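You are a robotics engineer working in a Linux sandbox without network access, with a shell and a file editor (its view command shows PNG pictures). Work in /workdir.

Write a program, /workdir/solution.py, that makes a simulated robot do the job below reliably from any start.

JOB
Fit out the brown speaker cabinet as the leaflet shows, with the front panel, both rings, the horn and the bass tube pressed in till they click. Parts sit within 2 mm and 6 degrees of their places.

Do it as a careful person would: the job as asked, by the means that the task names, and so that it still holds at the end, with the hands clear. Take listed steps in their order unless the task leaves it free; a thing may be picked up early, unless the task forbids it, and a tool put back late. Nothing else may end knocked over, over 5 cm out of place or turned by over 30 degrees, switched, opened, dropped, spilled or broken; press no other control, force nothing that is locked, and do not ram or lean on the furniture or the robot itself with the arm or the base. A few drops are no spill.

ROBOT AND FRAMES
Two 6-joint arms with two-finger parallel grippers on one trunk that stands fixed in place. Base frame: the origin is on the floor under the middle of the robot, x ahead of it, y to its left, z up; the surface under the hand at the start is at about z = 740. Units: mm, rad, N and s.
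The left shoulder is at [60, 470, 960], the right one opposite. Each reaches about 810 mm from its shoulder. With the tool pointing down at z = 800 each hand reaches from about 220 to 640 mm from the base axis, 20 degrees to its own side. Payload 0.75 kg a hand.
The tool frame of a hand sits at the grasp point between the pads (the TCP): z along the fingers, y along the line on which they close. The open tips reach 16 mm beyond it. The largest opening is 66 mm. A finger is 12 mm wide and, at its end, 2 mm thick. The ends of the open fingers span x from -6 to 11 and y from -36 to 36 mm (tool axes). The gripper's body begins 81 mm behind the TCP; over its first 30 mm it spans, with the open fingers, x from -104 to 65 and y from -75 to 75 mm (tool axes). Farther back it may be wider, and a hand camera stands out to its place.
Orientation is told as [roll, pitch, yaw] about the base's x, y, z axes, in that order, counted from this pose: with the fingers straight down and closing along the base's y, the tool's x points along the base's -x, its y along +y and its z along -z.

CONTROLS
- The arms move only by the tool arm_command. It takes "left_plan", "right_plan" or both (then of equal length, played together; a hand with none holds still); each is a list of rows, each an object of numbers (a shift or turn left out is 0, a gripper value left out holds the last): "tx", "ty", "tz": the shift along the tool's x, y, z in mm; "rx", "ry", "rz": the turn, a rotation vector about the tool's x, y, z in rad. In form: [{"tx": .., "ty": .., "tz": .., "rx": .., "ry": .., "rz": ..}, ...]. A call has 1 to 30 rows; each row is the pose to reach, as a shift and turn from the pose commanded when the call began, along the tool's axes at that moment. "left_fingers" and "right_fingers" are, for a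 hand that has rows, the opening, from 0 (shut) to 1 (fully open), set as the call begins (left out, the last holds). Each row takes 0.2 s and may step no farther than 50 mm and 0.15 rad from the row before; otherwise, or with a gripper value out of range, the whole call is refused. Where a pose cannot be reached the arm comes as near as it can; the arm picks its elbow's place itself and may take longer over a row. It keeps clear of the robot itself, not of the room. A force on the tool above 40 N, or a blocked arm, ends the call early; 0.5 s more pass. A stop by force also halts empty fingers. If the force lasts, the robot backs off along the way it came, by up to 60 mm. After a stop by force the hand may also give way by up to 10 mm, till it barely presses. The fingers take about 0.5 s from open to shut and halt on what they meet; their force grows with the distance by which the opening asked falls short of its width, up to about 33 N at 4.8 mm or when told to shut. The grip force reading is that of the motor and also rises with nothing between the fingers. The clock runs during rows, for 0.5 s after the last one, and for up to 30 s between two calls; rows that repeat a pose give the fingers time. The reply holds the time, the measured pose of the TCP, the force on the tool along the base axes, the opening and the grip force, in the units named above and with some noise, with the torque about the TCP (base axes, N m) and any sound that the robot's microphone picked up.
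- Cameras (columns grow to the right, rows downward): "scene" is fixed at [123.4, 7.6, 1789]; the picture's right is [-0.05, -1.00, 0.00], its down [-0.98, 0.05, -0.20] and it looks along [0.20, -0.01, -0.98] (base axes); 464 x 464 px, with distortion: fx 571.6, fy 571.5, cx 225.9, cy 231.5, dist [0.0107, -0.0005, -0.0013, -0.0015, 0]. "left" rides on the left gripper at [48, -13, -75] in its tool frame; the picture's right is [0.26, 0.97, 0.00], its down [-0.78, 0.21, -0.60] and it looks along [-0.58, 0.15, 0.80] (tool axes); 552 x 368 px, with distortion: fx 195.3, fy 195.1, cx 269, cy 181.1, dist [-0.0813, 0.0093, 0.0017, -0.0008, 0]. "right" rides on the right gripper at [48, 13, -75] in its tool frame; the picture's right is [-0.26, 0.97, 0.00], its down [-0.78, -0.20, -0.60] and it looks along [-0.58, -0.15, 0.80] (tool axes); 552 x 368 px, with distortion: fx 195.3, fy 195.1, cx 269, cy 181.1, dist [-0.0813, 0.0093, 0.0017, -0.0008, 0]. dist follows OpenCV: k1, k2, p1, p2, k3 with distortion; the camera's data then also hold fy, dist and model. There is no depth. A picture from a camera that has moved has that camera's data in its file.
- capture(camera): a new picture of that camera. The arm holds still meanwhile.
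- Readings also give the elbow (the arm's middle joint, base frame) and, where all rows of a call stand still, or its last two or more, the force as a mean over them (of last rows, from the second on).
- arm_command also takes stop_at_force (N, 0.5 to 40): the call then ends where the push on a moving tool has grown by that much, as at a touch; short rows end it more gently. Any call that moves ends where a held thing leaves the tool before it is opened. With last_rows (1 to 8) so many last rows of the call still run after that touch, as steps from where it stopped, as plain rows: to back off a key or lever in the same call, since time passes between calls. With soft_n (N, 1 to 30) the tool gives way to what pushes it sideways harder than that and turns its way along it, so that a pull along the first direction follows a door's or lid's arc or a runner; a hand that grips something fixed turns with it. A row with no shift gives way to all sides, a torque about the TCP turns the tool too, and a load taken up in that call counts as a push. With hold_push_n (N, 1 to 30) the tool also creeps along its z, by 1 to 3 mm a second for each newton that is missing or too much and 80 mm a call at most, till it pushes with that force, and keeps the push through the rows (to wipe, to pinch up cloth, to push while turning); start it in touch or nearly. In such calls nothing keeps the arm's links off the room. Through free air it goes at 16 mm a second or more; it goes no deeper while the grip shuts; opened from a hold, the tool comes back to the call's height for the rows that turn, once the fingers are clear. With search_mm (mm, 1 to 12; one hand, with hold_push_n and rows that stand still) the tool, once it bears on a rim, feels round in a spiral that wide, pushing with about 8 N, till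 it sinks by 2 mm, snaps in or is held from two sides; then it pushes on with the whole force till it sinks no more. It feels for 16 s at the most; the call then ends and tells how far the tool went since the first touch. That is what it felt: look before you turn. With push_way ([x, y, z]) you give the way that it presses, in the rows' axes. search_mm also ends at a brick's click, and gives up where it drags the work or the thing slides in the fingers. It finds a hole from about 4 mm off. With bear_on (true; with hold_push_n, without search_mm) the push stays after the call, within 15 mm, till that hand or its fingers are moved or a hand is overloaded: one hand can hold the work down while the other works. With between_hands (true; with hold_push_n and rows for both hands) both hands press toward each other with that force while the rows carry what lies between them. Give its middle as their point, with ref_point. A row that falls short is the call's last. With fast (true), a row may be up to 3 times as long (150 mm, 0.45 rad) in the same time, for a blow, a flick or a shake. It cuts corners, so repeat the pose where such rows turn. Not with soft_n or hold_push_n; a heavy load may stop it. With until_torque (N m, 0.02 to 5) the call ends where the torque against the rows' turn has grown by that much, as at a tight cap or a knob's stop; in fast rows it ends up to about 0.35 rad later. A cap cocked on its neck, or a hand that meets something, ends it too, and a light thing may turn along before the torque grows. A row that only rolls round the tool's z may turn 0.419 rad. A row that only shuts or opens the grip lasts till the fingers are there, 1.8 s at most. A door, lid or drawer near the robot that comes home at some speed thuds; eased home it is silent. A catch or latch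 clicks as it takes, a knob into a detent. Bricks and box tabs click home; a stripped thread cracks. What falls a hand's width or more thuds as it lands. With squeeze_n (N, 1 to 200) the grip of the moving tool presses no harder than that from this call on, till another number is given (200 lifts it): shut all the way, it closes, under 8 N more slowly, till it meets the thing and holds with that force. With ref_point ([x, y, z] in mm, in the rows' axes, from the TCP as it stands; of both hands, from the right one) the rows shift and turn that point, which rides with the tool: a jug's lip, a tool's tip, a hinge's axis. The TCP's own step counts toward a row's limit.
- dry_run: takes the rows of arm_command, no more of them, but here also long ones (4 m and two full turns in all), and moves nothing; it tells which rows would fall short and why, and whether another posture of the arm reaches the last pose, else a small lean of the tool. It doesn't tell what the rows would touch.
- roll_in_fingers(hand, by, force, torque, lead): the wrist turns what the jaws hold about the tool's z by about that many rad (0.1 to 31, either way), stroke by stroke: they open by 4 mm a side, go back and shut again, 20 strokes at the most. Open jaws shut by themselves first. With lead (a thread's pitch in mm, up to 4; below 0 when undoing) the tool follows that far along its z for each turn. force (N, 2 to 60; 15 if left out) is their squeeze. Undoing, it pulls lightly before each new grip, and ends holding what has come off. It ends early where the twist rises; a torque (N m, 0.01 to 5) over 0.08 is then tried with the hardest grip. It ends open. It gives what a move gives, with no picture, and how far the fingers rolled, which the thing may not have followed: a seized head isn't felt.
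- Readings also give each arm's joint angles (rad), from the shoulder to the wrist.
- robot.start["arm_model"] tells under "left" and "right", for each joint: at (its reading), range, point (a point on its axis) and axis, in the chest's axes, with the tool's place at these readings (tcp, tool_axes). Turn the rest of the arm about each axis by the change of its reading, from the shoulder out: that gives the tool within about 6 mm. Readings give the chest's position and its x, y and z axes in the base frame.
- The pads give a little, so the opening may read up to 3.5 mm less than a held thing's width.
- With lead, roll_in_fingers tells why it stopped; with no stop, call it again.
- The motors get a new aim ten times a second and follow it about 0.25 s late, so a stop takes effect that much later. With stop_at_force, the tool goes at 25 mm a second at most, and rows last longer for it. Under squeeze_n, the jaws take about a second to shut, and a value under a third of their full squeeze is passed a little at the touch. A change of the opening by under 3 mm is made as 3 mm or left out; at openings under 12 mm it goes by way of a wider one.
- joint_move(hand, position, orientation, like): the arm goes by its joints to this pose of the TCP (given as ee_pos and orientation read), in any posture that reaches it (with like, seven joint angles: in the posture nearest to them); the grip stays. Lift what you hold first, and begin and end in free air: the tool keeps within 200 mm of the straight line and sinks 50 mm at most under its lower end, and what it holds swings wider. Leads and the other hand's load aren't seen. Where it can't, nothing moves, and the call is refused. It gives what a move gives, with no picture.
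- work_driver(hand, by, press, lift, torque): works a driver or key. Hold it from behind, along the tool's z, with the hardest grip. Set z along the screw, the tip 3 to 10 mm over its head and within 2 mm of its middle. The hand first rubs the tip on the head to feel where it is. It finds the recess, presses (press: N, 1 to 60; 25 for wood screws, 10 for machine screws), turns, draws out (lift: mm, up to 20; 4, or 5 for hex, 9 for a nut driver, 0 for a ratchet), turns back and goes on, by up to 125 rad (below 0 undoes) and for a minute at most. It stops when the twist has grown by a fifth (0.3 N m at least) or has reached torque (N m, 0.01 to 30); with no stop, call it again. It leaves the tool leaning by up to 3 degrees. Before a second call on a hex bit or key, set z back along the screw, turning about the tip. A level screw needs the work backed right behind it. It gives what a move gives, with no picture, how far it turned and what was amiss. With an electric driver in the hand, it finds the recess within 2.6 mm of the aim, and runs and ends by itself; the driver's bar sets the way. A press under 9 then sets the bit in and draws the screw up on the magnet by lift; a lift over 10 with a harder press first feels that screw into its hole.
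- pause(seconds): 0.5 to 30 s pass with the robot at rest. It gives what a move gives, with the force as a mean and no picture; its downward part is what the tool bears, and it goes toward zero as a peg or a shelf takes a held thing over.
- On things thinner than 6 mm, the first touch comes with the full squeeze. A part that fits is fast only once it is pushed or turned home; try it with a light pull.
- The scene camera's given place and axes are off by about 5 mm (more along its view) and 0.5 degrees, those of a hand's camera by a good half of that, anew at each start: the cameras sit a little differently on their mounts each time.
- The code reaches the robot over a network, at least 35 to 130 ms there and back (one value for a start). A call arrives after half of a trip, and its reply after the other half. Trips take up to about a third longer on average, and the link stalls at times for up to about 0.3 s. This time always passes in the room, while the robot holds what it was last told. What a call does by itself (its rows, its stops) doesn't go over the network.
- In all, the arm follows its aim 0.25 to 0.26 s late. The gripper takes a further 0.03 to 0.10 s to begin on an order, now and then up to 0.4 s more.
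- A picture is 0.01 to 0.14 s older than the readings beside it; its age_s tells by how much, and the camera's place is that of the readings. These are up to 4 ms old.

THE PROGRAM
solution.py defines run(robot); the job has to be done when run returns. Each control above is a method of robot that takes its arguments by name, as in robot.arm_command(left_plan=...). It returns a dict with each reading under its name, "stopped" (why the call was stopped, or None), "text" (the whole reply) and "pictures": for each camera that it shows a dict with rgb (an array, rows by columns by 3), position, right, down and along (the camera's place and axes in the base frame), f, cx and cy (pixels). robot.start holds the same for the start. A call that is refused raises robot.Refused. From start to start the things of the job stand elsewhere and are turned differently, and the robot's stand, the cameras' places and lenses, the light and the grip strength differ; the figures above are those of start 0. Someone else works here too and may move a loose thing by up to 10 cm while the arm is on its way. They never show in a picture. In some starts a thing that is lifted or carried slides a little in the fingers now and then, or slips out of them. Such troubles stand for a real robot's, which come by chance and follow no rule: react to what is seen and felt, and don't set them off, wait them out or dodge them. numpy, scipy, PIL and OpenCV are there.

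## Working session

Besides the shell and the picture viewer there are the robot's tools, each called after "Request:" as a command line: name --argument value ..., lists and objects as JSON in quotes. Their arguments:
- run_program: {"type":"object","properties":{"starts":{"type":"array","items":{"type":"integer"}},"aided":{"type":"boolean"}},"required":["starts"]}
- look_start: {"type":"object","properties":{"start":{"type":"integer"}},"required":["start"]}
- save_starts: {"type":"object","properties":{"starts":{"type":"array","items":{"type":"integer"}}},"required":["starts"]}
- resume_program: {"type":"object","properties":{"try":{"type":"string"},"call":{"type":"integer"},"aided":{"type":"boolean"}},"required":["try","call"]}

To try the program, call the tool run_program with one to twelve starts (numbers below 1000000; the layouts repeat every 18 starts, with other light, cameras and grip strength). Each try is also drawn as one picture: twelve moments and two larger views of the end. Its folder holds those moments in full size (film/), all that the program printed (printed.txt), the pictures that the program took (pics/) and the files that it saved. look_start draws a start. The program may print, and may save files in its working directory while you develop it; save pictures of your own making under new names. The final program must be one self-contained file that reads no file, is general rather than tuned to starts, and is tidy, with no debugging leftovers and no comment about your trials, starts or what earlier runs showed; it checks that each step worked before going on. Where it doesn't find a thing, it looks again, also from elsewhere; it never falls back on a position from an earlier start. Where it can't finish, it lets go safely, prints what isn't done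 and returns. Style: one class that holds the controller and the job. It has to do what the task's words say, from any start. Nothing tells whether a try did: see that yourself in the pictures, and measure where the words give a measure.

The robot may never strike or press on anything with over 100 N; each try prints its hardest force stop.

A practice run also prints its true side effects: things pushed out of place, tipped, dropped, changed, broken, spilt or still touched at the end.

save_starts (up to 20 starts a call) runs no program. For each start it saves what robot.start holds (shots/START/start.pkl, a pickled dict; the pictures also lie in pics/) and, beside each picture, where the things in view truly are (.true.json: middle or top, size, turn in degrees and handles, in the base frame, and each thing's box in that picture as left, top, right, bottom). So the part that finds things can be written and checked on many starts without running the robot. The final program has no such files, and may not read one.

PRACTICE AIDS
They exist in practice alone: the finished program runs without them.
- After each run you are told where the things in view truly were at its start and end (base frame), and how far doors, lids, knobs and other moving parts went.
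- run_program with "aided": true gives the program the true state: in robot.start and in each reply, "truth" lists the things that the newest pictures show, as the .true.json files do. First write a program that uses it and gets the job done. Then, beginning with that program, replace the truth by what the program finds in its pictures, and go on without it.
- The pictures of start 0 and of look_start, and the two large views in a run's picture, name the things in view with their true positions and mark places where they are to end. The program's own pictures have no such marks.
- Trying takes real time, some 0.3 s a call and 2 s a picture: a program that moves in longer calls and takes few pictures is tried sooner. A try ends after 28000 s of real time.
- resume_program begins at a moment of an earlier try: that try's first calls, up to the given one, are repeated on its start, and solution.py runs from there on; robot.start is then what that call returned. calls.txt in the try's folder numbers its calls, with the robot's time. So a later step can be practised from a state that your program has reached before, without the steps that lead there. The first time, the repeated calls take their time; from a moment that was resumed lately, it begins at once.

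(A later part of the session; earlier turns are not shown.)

View /workdir/tmp/a.png

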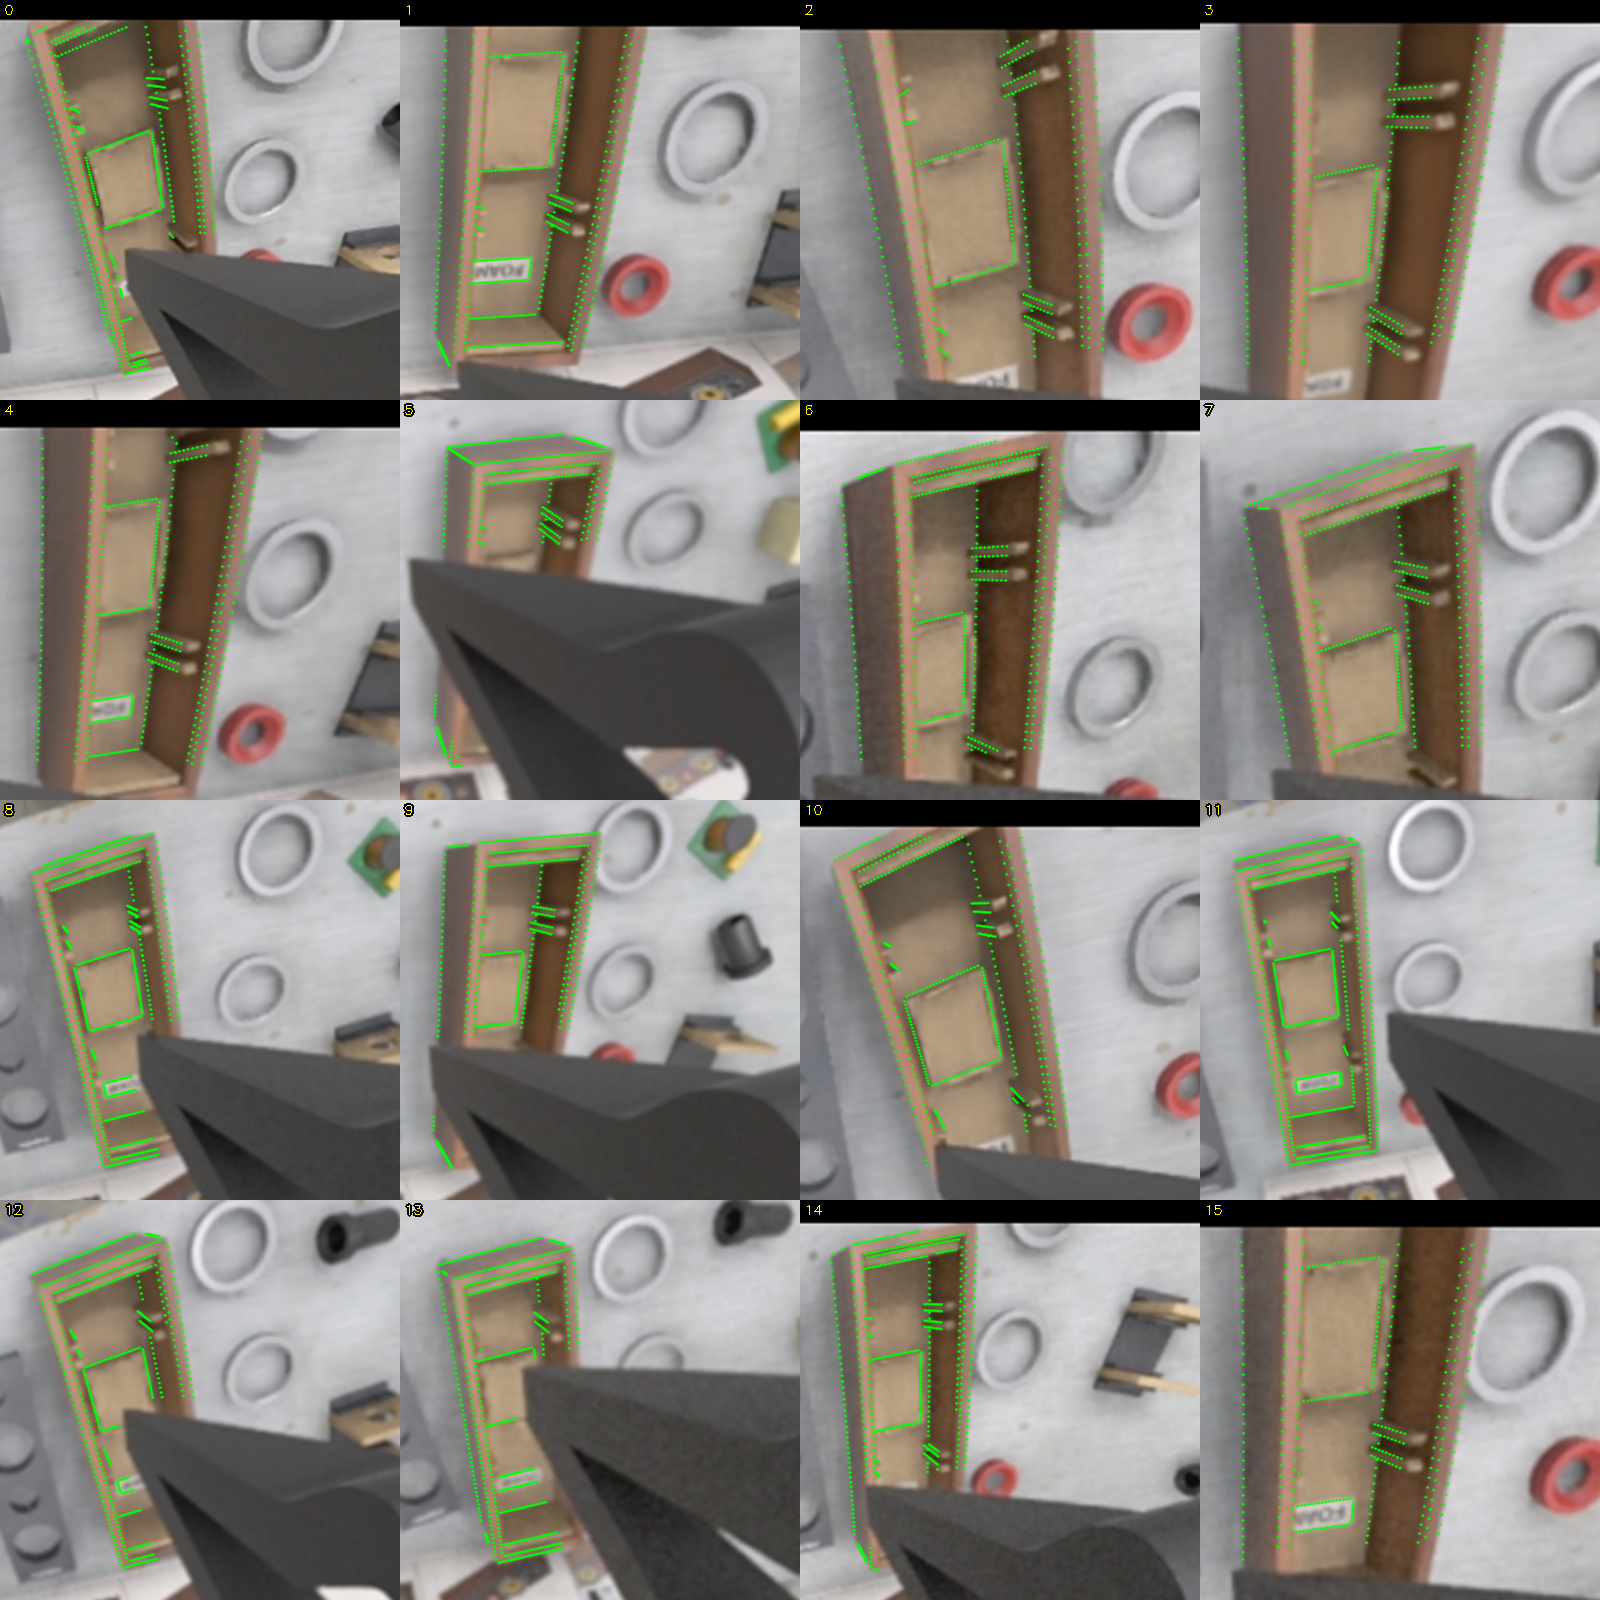

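```bash
cd /workdir; ls -la . src dev tmp | head -120; cat dev/build.sh; wc -l src/*
```

```text
.:
total 40
drwxr-xr-x  9 agent agent 4096 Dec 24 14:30 .
drwxr-xr-x 22 root  root  4096 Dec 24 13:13 ..
drwxr-xr-x  3 agent agent 4096 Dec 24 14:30 dev
drwxr-xr-x  2 agent agent 4096 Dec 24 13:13 pics
drwxr-xr-x 13 agent agent 4096 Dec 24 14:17 runs
drwxr-xr-x 20 agent agent 4096 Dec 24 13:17 shots
-rw-r--r--  1 agent agent 2324 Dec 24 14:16 solution.py
drwxr-xr-x  2 agent agent 4096 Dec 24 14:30 src
drwxr-xr-x  3 agent agent 4096 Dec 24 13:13 start0
drwxr-xr-x  2 agent agent 4096 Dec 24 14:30 tmp

dev:
total 80
drwxr-xr-x 3 agent agent  4096 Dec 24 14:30 .
drwxr-xr-x 9 agent agent  4096 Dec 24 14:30 ..
drwxr-xr-x 2 agent agent  4096 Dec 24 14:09 __pycache__
-rwxr-xr-x 1 agent agent    54 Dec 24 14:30 build.sh
-rw-r--r-- 1 agent agent  1725 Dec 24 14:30 dbg.py
-rw-r--r-- 1 agent agent  3425 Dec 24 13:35 fit0.py
-rw-r--r-- 1 agent agent 21686 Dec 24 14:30 job.py
-rw-r--r-- 1 agent agent  4865 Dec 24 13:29 lib0.py
-rw-r--r-- 1 agent agent  5258 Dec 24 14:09 mo.py
-rw-r--r-- 1 agent agent  3825 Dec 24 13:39 pfit.py
-rw-r--r-- 1 agent agent  1207 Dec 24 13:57 plot.py
-rw-r--r-- 1 agent agent  3903 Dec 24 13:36 sfm.py
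-rw-r--r-- 1 agent agent  1643 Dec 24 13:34 vis0.py

src:
total 36
drwxr-xr-x 2 agent agent 4096 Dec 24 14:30 .
drwxr-xr-x 9 agent agent 4096 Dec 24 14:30 ..
-rw-r--r-- 1 agent agent 8590 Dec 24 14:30 10_geometry.py
-rw-r--r-- 1 agent agent 3718 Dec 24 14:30 20_things.py
-rw-r--r-- 1 agent agent 9378 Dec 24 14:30 30_vision.py

tmp:
total 11700
drwxr-xr-x 2 agent agent    4096 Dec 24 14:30 .
drwxr-xr-x 9 agent agent    4096 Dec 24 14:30 ..
-rw-r--r-- 1 agent agent 2956852 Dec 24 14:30 a.png
-rw-r--r-- 1 agent agent 2969684 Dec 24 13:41 b.png
-rw-r--r-- 1 agent agent    1692 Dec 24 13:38 c2.py
-rw-r--r-- 1 agent agent     592 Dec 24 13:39 c3.py
-rw-r--r-- 1 agent agent    2449 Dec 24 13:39 c4.py
-rw-r--r-- 1 agent agent    1926 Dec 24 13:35 cab1.py
-rw-r--r-- 1 agent agent    8122 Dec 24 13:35 cabposes.pkl
-rw-r--r-- 1 agent agent    8122 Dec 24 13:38 cabposes10.pkl
-rw-r--r-- 1 agent agent     512 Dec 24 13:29 dyn.py
-rw-r--r-- 1 agent agent     409 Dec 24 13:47 f1.py
-rw-r--r-- 1 agent agent    2160 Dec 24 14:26 f2.py
-rw-r--r-- 1 agent agent     745 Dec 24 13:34 g.py
-rw-r--r-- 1 agent agent   38048 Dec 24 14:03 j1.pkl
-rw-r--r-- 1 agent agent    2063 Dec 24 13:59 j1.py
-rw-r--r-- 1 agent agent     452 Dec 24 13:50 k1.py
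-rw-r--r-- 1 agent agent     862 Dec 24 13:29 kin.py
-rw-r--r-- 1 agent agent     572 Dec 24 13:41 lf.py
-rw-r--r-- 1 agent agent     689 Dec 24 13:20 m.py
-rw-r--r-- 1 agent agent     374 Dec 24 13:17 mont.py
-rw-r--r-- 1 agent agent    8122 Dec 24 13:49 poses10.pkl
-rw-r--r-- 1 agent agent     410 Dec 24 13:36 s1.py
-rw-r--r-- 1 agent agent    2134 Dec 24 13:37 s2.py
-rw-r--r-- 1 agent agent     895 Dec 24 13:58 s3.py
-rw-r--r-- 1 agent agent 2991424 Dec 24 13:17 scenes0.png
-rw-r--r-- 1 agent agent 2879790 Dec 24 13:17 scenes1.png
-rw-r--r-- 1 agent agent   23956 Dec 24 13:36 sfm10.pkl
-rw-r--r-- 1 agent agent     907 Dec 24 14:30 t1.py
#!/bin/sh
cd /workdir; cat src/[0-9]*.py > dev/job.py
  223 src/10_geometry.py
   69 src/20_things.py
  173 src/30_vision.py
  465 total
```

```bash
cd /workdir; cat src/00*.py 2>/dev/null; cat src/10_geometry.py
```

```text
"""Fit out the slim speaker cabinet as its leaflet shows.

Every thing is known by its shape.  The cameras find it by laying that shape's
edges and colours over the picture, and the cabinet and the fingertips serve as
the marks against which the arms are calibrated.  A part goes to its place in
one carry where an arm can do that, else by way of a free spot on the table.
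Lengths are in mm and angles in rad; a pose is a 4 x 4 matrix.
"""
from itertools import product
from types import SimpleNamespace as Record

import cv2
import numpy as np
from numpy.linalg import inv, norm
from scipy.optimize import least_squares
from scipy.spatial import ConvexHull
from scipy.spatial.transform import Rotation

# ---------------------------------------------------------------- poses

X, Y, Z = np.eye(3)
DEGREE = np.pi / 180
TABLE = 740.0


def unit(vector):
    return vector / norm(vector, axis=-1, keepdims=True)


def turn(vector):
    return Rotation.from_rotvec(vector).as_matrix()


def turn_vector(axes):
    return Rotation.from_matrix(axes).as_rotvec()


def turn_y(angle):
    cos, sin = np.cos(angle), np.sin(angle)
    return np.array([[cos, 0, sin], [0, 1, 0], [-sin, 0, cos]])


def turn_z(angle):
    cos, sin = np.cos(angle), np.sin(angle)
    return np.array([[cos, -sin, 0], [sin, cos, 0], [0, 0, 1]])


def frame(place=(0, 0, 0), axes=np.eye(3)):
    pose = np.eye(4)
    pose[:3, :3], pose[:3, 3] = axes, place
    return pose


def carry(pose, points):
    return points @ pose[:3, :3].T + pose[:3, 3]


def shifted(pose, shift):
    return frame(pose[:3, 3] + shift, pose[:3, :3])


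def nudged(pose, step):
    """The pose after a step: a shift, and a turn about its own origin."""
    return frame(pose[:3, 3] + step[:3], turn(step[3:]) @ pose[:3, :3])


def step_between(first, second):
    return np.r_[second[:3, 3] - first[:3, 3], turn_vector(second[:3, :3] @ first[:3, :3].T)]


def heading(pose):
    return np.arctan2(pose[1, 0], pose[0, 0])


def spread(shifts, degrees, axes=np.eye(3)):
    """How far a pose may be off: six steps of one standard deviation, as columns."""
    return np.kron(np.eye(2), axes) * np.r_[shifts, np.multiply(degrees, DEGREE)]


# ---------------------------------------------------------------- the arms

HANDS = ("left", "right")
SHOULDER = {"left": np.array([60.0, 470, 960]), "right": np.array([60.0, -470, 960])}
MIRROR = {"left": np.array([-1, 1, 1, -1, 1, -1]), "right": np.ones(6)}
LINK, ELBOW_OFFSET, WRIST_TO_TCP = 300.0, 59.55, 199.75
JOINT_LOW = np.array([-2.9, -1.7, 0.58, -2.6, 0.25, -2.95])
JOINT_HIGH = np.array([2.9, 1.18, 2.9, 2.6, 2.1, 2.95])
JOINT_PLAY = np.array([5, 11, 8, 2, 2, 4]) * 1e-3
JOINT_STIFFNESS = np.array([280, 275, 250, 80, 90, 50]) * 1e3
STRAIGHT_DOWN = np.diag([-1.0, 1, -1])
FULL_OPENING = 66.0


def chain(hand, joints):
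    """The tool's pose at these joint angles, with a point and the axis of each joint."""
    swing, lift, bend, roll, pitch, spin = joints * MIRROR[hand]
    shoulder, swung = SHOULDER[hand], turn_z(swing)
    elbow = shoulder + swung @ turn_y(lift) @ [ELBOW_OFFSET, 0, LINK]
    forearm = swung @ turn_y(lift + bend)
    wrist = elbow + LINK * forearm[:, 2]
    rolled = forearm @ turn_z(roll)
    tool = rolled @ turn_y(pitch) @ turn_z(spin)
    points = np.array([shoulder, shoulder, elbow, wrist, wrist, wrist])
    axes = np.array([Z, swung[:, 1], swung[:, 1], forearm[:, 2], rolled[:, 1], tool[:, 2]])
    return frame(wrist + WRIST_TO_TCP * tool[:, 2], tool), points, axes * MIRROR[hand][:, None]


def forward(hand, joints):
    return chain(hand, joints)[0]


def jacobian(hand, joints, point=(0, 0, 0)):
    """How a point that rides with the tool shifts and turns with each joint."""
    tool, points, axes = chain(hand, joints)
    return np.r_[np.cross(axes, carry(tool, np.array(point)) - points).T, axes.T]


def inverse(hand, tool):
    """The joint angles, elbow up, that bring the tool to a pose."""
    wrist = tool[:3, 3] - WRIST_TO_TCP * tool[:3, 2] - SHOULDER[hand]
    upper, crook = np.hypot(LINK, ELBOW_OFFSET), np.arctan2(ELBOW_OFFSET, LINK)
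    bend = np.arccos(np.clip((wrist @ wrist - upper**2 - LINK**2) / (2 * upper * LINK), -1, 1))
    swing = np.arctan2(wrist[1], wrist[0])
    lift = np.arctan2(norm(wrist[:2]), wrist[2])
    lift -= np.arctan2(LINK * np.sin(bend), upper + LINK * np.cos(bend))
    rest = (turn_z(swing) @ turn_y(lift + bend)).T @ tool[:3, :3]
    roll, spin = np.arctan2(rest[1, 2], rest[0, 2]), np.arctan2(rest[2, 1], -rest[2, 0])
    pitch = np.arccos(np.clip(rest[2, 2], -1, 1))
    return np.array([swing, lift - crook, bend + crook, roll, pitch, spin]) * MIRROR[hand]


def nominal_mount(hand):
    """The hand camera's pose in the tool frame, before calibration."""
    side = 1 if hand == "right" else -1
    axes = [[-0.256 * side, -0.776, -0.577], [0.967, -0.205 * side, -0.153 * side], [0, -0.597, 0.802]]
    return frame([48, 13 * side, -75], Rotation.from_matrix(axes).as_matrix())


# ---------------------------------------------------------------- shapes


def block(x, y, z):
    return np.array(list(product(x, y, z)), float)


def round_points(radius, z, middle=(0, 0), count=24):
    angles = np.arange(count) * 2 * np.pi / count
    return np.c_[radius * np.cos(angles), radius * np.sin(angles), np.full(count, z)] + [*middle, 0]


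def drum(radius, z, middle=(0, 0)):
    return np.vstack([round_points(radius, height, middle) for height in z])


def collar(inner, outer, z):
    """A hollow drum, as a list of convex pieces."""
    rims = [round_points(radius, height, count=16) for radius in (inner * 1.02, outer) for height in z]
    return [np.vstack([rim[[k - 1, k]] for rim in rims]) for k in range(16)]


def line(start, end, pitch=2.0):
    """An edge: rows of a point and the edge's direction there."""
    start, end = np.array(start, float), np.array(end, float)
    count = int(np.clip(norm(end - start) / pitch, 3, 50))
    points = start + (np.arange(count)[:, None] + 1) / (count + 1) * (end - start)
    return np.c_[points, np.tile(unit(end - start), (count, 1))]


def rectangle(x, y, z):
    return [line((x[0], v, z), (x[1], v, z)) for v in y] + [line((u, y[0], z), (u, y[1], z)) for u in x]


def uprights(x, y, z):
    return [line((u, v, z[0]), (u, v, z[1])) for u, v in product(x, y)]


def circle(radius, z, middle=(0, 0)):
    points = round_points(radius, z, middle, int(np.clip(3 * radius, 24, 64)))
    return np.c_[points, unit(np.cross(Z, points - [*middle, 0]))]


def rod(radius, z, middle=(0, 0)):
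    """A round wall, whose outline depends on where it is seen from."""
    return np.array([*middle, z[0]], float), np.array([*middle, z[1]], float), radius


def shape(solids, edges=(), rods=(), paint=None):
    """A thing's convex pieces, the edges that show on it, and spots of known colour."""
    faces = [np.unique(ConvexHull(solid).equations.round(4), axis=0) for solid in solids]
    corners = np.vstack(solids)
    return Record(planes=np.vstack(faces), starts=np.cumsum([0] + [len(f) for f in faces[:-1]]),
                  corners=corners[ConvexHull(corners).vertices], edges=list(edges), rods=rods,
                  low=corners.min(0), high=corners.max(0), paint=paint or {})


def distance(form, points):
    """How far each point lies outside a shape, at the least."""
    heights = points @ form.planes[:, :3].T + form.planes[:, 3]
    return np.maximum.reduceat(heights, form.starts, axis=1).min(1)


def hidden(form, eye, points, margin):
    """Which points have the shape, grown by the margin, between them and the eye."""
    slope = (points - eye) @ form.planes[:, :3].T + 1e-9
    crossing = (margin - form.planes[:, :3] @ eye - form.planes[:, 3]) / slope
    enter = np.maximum.reduceat(np.where(slope < 0, np.maximum(crossing, 0), 0), form.starts, axis=1)
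    leave = np.minimum.reduceat(np.where(slope > 0, np.minimum(crossing, 1), 1), form.starts, axis=1)
    return (enter < leave).any(1)


def outline(form, eye):
    """The shape's edge points for this eye, and the number of the edge that each is on."""
    edges = list(form.edges)
    for start, end, radius in form.rods:
        across = np.cross(unit(end - start), eye - start)
        cos = min(radius / (norm(across) + 1e-9), 1)
        across = unit(across + 1e-9)
        for sin in (np.sqrt(1 - cos**2), -np.sqrt(1 - cos**2)):
            offset = radius * (cos * np.cross(across, unit(end - start)) + sin * across)
            edges.append(line(start + offset, end + offset, 1.2))
    return np.vstack(edges), np.repeat(np.arange(len(edges)), [len(edge) for edge in edges])
```

```bash
cd /workdir; cat src/20_things.py; cat src/30_vision.py
```

```text
# ---------------------------------------------------------------- the things

# Brightness, redness and blueness against the table, and how much each varies.
COLOURS = {
    "brown": ((-0.8, 0.45, -0.25), (0.45, 0.2, 0.17)),
    "wood": ((-0.5, 0.27, -0.4), (0.5, 0.1, 0.15)),
    "black": ((-1.3, 0, 0), (0.4, 0.1, 0.1)),
}

RIM = 61.4
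SLOTS = (-66.0, 35.0)


def spots(x, y, z, count=(6, 3)):
    return block(np.linspace(*x, count[0]), np.linspace(*y, count[1]), [z])


def cabinet_shape():
    solids = [block((-116, 116), (-38, 38), (0, 7.5)), block((-42.6, 12.9), (-22.6, 22.6), (0, 9.4))]
    edges = rectangle((-116, 116), (-38, 38), RIM) + rectangle((-116, 116), (-38, 38), 0)
    edges += uprights((-116, 116), (-38, 38), (0, RIM)) + rectangle((-110, 110), (-32, 32), RIM)
    edges += rectangle((-108, 108), (-30, 30), RIM - 2) + rectangle((64.7, 78.9), (-20, 20), 7.75)
    edges += rectangle((-103, 103), (-30, 30), 7.5) + rectangle((-42.6, 12.9), (-22.6, 22.6), 9.4)
    wall = ((6, 0), (6, RIM), (0, RIM), (-2, RIM - 2), (-2, 0))
    for side in (1, -1):
        solids.append(np.array([(u, side * (32 + out), z) for u in (-116, 116) for out, z in wall]))
        solids.append(np.array([(side * (110 + out), v, z) for v in (-38, 38) for out, z in wall]))
        solids.append(block((103 * side, 116 * side), (-31, 31), (0, 55)))
        edges.append(line((103 * side, -30, 55), (103 * side, 30, 55)))
        for slot, end in product(SLOTS, (1, -1)):
            rib = (slot + 3.4 * end, slot + 7.5 * end)
            solids.append(block(rib, (23.9 * side, 31 * side), (0, 51.5)))
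            edges += [line((u, 23.9 * side, 10), (u, 23.9 * side, 48), 4) for u in rib]
    paint = {"brown": spots((-110, 110), (-35, 35), RIM, (12, 2)), "wood": spots((-95, 55), (-14, 14), 9.4)}
    return shape(solids, edges, paint=paint)


def finger_shape(opening, hand="right"):
    """Both fingers in the tool frame, with the edges that stand out in the hand's own camera."""
    sections = ((16, -2, 8.3, 0, 2.5), (-18, -14.5, 18.5, 0, 17), (-45, -24, 27, 2, 27),
                (-54, -25, 37, 2, 28), (-72, -26, 37, 2, 28))
    solids, edges = [], []
    for side in (1, -1):
        rims = [block((far, near), (inner, outer), [z]) for z, far, near, inner, outer in sections]
        marks = [line((-2.06, 0.05, 16), (-24.03, 6.12, -45)), line((-1.6, 0.05, 16.15), (7.9, 0.05, 16.15), 1.2)]
        if (side > 0) == (hand == "right"):
            marks.append(line((8.22, 1.15, 16), (14.48, 17.13, -18), 1.5))
        else:
            marks.append(line((8.34, 0.05, 16), (18.12, 3.43, -18), 1.5))
        solids += [(np.vstack(rims[k:k + 2]) + Y * opening / 2) * [1, side, 1] for k in range(4)]
        edges += [(mark + np.r_[Y * opening / 2, 0, 0, 0]) * np.tile([1, side, 1], 2) for mark in marks]
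    return shape(solids, edges)


def hand_points(opening):
    """Points all over the fingers, and points all over the gripper's body."""
    finger = []
    for z in (*np.arange(16, -20, -2.5), *np.arange(-22, -75, -6)):
        far, near, outer = (np.interp(-z, (-16, 18, 45, 54, 72), sizes) for sizes in
                            ((-3.5, -15, -24, -25, -26), (9, 19, 27, 37, 37), (2.5, 17, 27, 28, 28)))
        finger.append(block(np.linspace(far, near, 5), (opening / 2, opening / 2 + outer), [z]))
    parts = (((-35, 30), (-80, 80), (-81, -130)), ((30, 66), (-30, 30), (-74, -115)),
             ((-110, -35), (-30, 30), (-92, -150)), ((-42, 42), (-42, 42), (-130, -240)))
    body = [block(*(np.linspace(*span, int(np.ptp(span) / 13) + 2) for span in part)) for part in parts]
    return np.vstack(finger + [points * [1, -1, 1] for points in finger]), np.vstack(body)


CABINET = cabinet_shape()

# ---------------------------------------------------------------- seeing

WAYS = 8


def make_view(picture, camera, blockers=()):
    """A picture, taken from the camera's pose, with its edges sorted by direction."""
    image = cv2.GaussianBlur(picture["rgb"].astype(np.float32), (0, 0), 0.6)
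    pale = image[(np.ptp(image, axis=2) < 0.25 * image.max(2)) & (image.min(2) > 70)]
    white = np.median(pale, axis=0) if len(pale) > 500 else np.full(3, 150.0)
    image = (image * (150 / white)).astype(np.float32)
    slopes = np.stack([cv2.Sobel(np.sqrt(image + 10), cv2.CV_32F, 1 - k, k) for k in (0, 1)])
    strongest = (slopes**2).sum(0).argmax(2)[None, :, :, None]
    across, down = np.take_along_axis(slopes, strongest, axis=3)[..., 0] * 100
    edges = cv2.Canny(across.astype(np.int16), down.astype(np.int16), 110, 190, L2gradient=True) > 0
    ways = np.arctan2(down, across) % np.pi * WAYS / np.pi
    near = [edges & (np.abs((ways - k + WAYS / 2) % WAYS - WAYS / 2) < 0.9) for k in range(WAYS)]
    gaps = np.stack([cv2.distanceTransform((~mask).astype(np.uint8), cv2.DIST_L2, 3) for mask in near])
    red, green, blue = np.moveaxis(np.log((image + 12) / 162), 2, 0)
    return Record(image=image, gaps=np.minimum(gaps, 99), tones=np.dstack([green, red - green, blue - green]),
                  lens=[picture[key] for key in ("f", "fy", "cx", "cy")], distortion=picture["dist"],
                  camera=camera, blockers=list(blockers))


def project(view, points):
    """Where points fall in the picture, and which of them are inside it."""
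    local = (points - view.camera[:3, 3]) @ view.camera[:3, :3]
    depth = np.maximum(local[..., 2], 1)
    x, y = local[..., 0] / depth, local[..., 1] / depth
    k1, k2, p1, p2, k3 = view.distortion
    fx, fy, cx, cy = view.lens
    square = np.minimum(x * x + y * y, 6)
    radial = 1 + square * (k1 + square * (k2 + square * k3))
    column = fx * (x * radial + 2 * p1 * x * y + p2 * (square + 2 * x * x)) + cx
    row = fy * (y * radial + 2 * p2 * x * y + p1 * (square + 2 * y * y)) + cy
    height, width = view.image.shape[:2]
    inside = (depth > 15) & (column > 3) & (column < width - 4) & (row > 3) & (row < height - 4)
    return np.stack([column, row], -1), inside


def project_edges(view, points, directions):
    """As project, and with each edge's unit normal in the picture."""
    pixels, inside = project(view, points)
    along = project(view, points + 0.2 * directions)[0] - pixels
    return pixels, inside, unit(along[..., ::-1] * [-1, 1] + 1e-9)


def in_sight(view, form, pose, points, others):
    """Which of a shape's points the camera sees, past the shape itself and past other things."""
    eye, places = view.camera[:3, 3], carry(pose, points)
    seen = project(view, places)[1] & ~hidden(form, carry(inv(pose), eye), points, -0.35)
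    for other, other_pose in [*view.blockers, *others]:
        into = inv(other_pose)
        seen[seen] = ~hidden(other, carry(into, eye), carry(into, places[seen]), 1.2)
    return seen


def features(view, form, pose, others):
    """The edge points and the coloured spots of a shape that are in sight and tell something."""
    edges, numbers = outline(form, carry(inv(pose), view.camera[:3, 3]))
    seen = in_sight(view, form, pose, edges[:, :3], others)
    edges, numbers = edges[seen], numbers[seen]
    pixels, _, normals = project_edges(view, carry(pose, edges[:, :3]), edges[:, 3:] @ pose[:3, :3].T)
    apart = pixels[:, None] - pixels
    crowded = (norm(apart, axis=2) < 5) & (np.abs((apart * normals).sum(2)) < 1.8)
    crowded &= (numbers[:, None] > numbers) & (np.abs(normals @ normals.T) > 0.8)
    paint = {colour: spots[in_sight(view, form, pose, spots, others)] for colour, spots in form.paint.items()}
    return edges[~crowded.any(1)], {colour: spots for colour, spots in paint.items() if len(spots)}


def likeness(tones, colour):
    middle, width = COLOURS[colour]
    return 1 / (1 + (((tones - middle) / width) ** 2).sum(-1) ** 2 / 25)


def lookup(pixels, inside):
    return tuple(np.where(inside, pixels[..., k] + 0.5, 0).astype(int) for k in (1, 0))


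def colour_match(view, paint, axes, places):
    """For each of many poses, how well the picture has the paint's colours: 0 to 1."""
    shares, weights = [np.ones(len(places))], [1e-6]
    for colour, spots in paint.items():
        pixels, inside = project(view, spots @ axes.transpose(0, 2, 1) + places[:, None])
        shares.append((likeness(view.tones[lookup(pixels, inside)], colour) * inside).mean(1))
        weights.append(np.sqrt(len(spots)))
    return np.average(shares, axis=0, weights=weights)


def edge_match(view, edges, axes, places, slack):
    """For each of many poses, the share of the edges that the picture has within the slack."""
    axes = axes.transpose(0, 2, 1)
    pixels, inside, normals = project_edges(view, edges[:, :3] @ axes + places[:, None], edges[:, 3:] @ axes)
    ways = np.round(np.arctan2(normals[..., 1], normals[..., 0]) * WAYS / np.pi).astype(int) % WAYS
    return (inside / (1 + (view.gaps[(ways, *lookup(pixels, inside))] / slack) ** 2)).mean(1)


def edge_offsets(view, pixels, normals, reach):
    """How far along each normal the picture's edge lies, and whether there is one."""
    offsets = np.arange(-reach - 1, reach + 1.01, 0.5)
    profile = 0
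    for aside in (-1, 0, 1):
        where = pixels + aside * normals[:, ::-1] * [-1, 1]
        where = (where[:, None] + offsets[:, None] * normals[:, None]).astype(np.float32)
        profile += cv2.remap(view.image, where, None, cv2.INTER_CUBIC, borderMode=cv2.BORDER_REPLICATE) / 3
    slope = norm(profile[:, 2:] - profile[:, :-2], axis=2)
    before, here, after, offsets = slope[:, :-2], slope[:, 1:-1], slope[:, 2:], offsets[2:-2]
    peaks = np.where((here >= before) & (here > after), here, 0)
    best = np.arange(len(pixels)), (np.sqrt(peaks) * np.exp(-0.5 * (offsets / reach) ** 2)).argmax(1)
    bulge = np.minimum((before - 2 * here + after)[best], -1e-6)
    return offsets[best[1]] + np.clip(0.25 * (before - after)[best] / bulge, -0.5, 0.5), peaks[best] > 5


def fit(view, form, guess, doubt, others=(), start=None):
    """Pull a shape's edges onto the picture's.  Gives None where too little of it is in sight."""
    free = np.zeros(doubt.shape[1]) if start is None else start
    pose = nudged(guess, doubt @ free)
    edges, paint = features(view, form, pose, others)
    if len(edges) < 12:
        return None
    for reach in (2.5, 2, 1.5, 1.5):
        points = carry(pose, edges[:, :3])
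        pixels, _, normals = project_edges(view, points, edges[:, 3:] @ pose[:3, :3].T)
        offsets, found = edge_offsets(view, pixels, normals, reach)
        pull = np.stack([((project(view, points + 0.05 * axis)[0] - pixels) * normals).sum(1) / 0.05
                         for axis in (X, Y, Z)], 1)
        slopes = np.c_[pull, np.cross(points - pose[:3, 3], pull)] @ doubt
        change = np.zeros(len(free))
        for _ in range(5):
            misses = offsets - slopes @ change
            weighted = slopes.T * (found / (1 + (misses / (0.4 * reach)) ** 2) ** 2 / 0.6**2)
            certainty = weighted @ slopes + np.eye(len(free))
            change = np.linalg.solve(certainty, weighted @ offsets - free)
        free = free + change
        pose = nudged(guess, doubt @ free)
    on_edge = np.mean(found / (1 + (misses / 0.7) ** 4))
    colour = colour_match(view, paint, pose[None, :3, :3], pose[None, :3, 3])[0]
    return Record(pose=pose, quality=on_edge * (0.3 + 0.7 * colour), count=len(edges), surprise=norm(free),
                  covariance=doubt @ inv(certainty) @ doubt.T, on_edge=on_edge, colour=colour)


def thinned(rows, count):
    return rows[:: -(-len(rows) // count)]


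def find(view, form, guess, doubt, others=()):
    """Search around a guess for a shape, coarse to fine, and fit the best few candidates."""
    edges, paint = features(view, form, guess, others)
    if len(edges) < 12:
        return None
    edges, paint = thinned(edges, 120), {colour: thinned(spots, 16) for colour, spots in paint.items()}
    pixels = project(view, carry(guess, edges[:, :3]))[0]
    moved = [project(view, carry(nudged(guess, step), edges[:, :3]))[0] - pixels for step in doubt.T]
    size = np.sqrt((np.array(moved) ** 2).sum((0, 2)).mean())
    chance = np.random.default_rng(0)
    best = np.zeros((1, doubt.shape[1]))
    for scale, count in ((1.3, 2000), (0.3, 900), (0.1, 600)):
        if size * scale < 0.7:
            break
        tried = np.vstack([best, best[np.arange(count) % len(best)] + scale * chance.normal(size=(count, len(best.T)))])
        steps = tried @ doubt.T
        axes, places = turn(steps[:, 3:]) @ guess[:3, :3], guess[:3, 3] + steps[:, :3]
        score = edge_match(view, edges, axes, places, 0.8 + 0.15 * size * scale)
        score *= (0.3 + 0.7 * colour_match(view, paint, axes, places)) / (1 + 0.004 * (tried**2).sum(1))
        best = tried[np.argsort(-score)[:30]]
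    starts = []
    for start in [*best, 0 * best[0]]:
        if all(norm(np.tensordot(start - other, moved, 1), axis=1).mean() > 1.5 for other in starts):
            starts.append(start)
    fits = [fit(view, form, guess, doubt, others, start) for start in starts[:4] + starts[4:][-1:]]
    return max(filter(None, fits), key=lambda found: found.quality - 0.003 * found.surprise**2, default=None)
```

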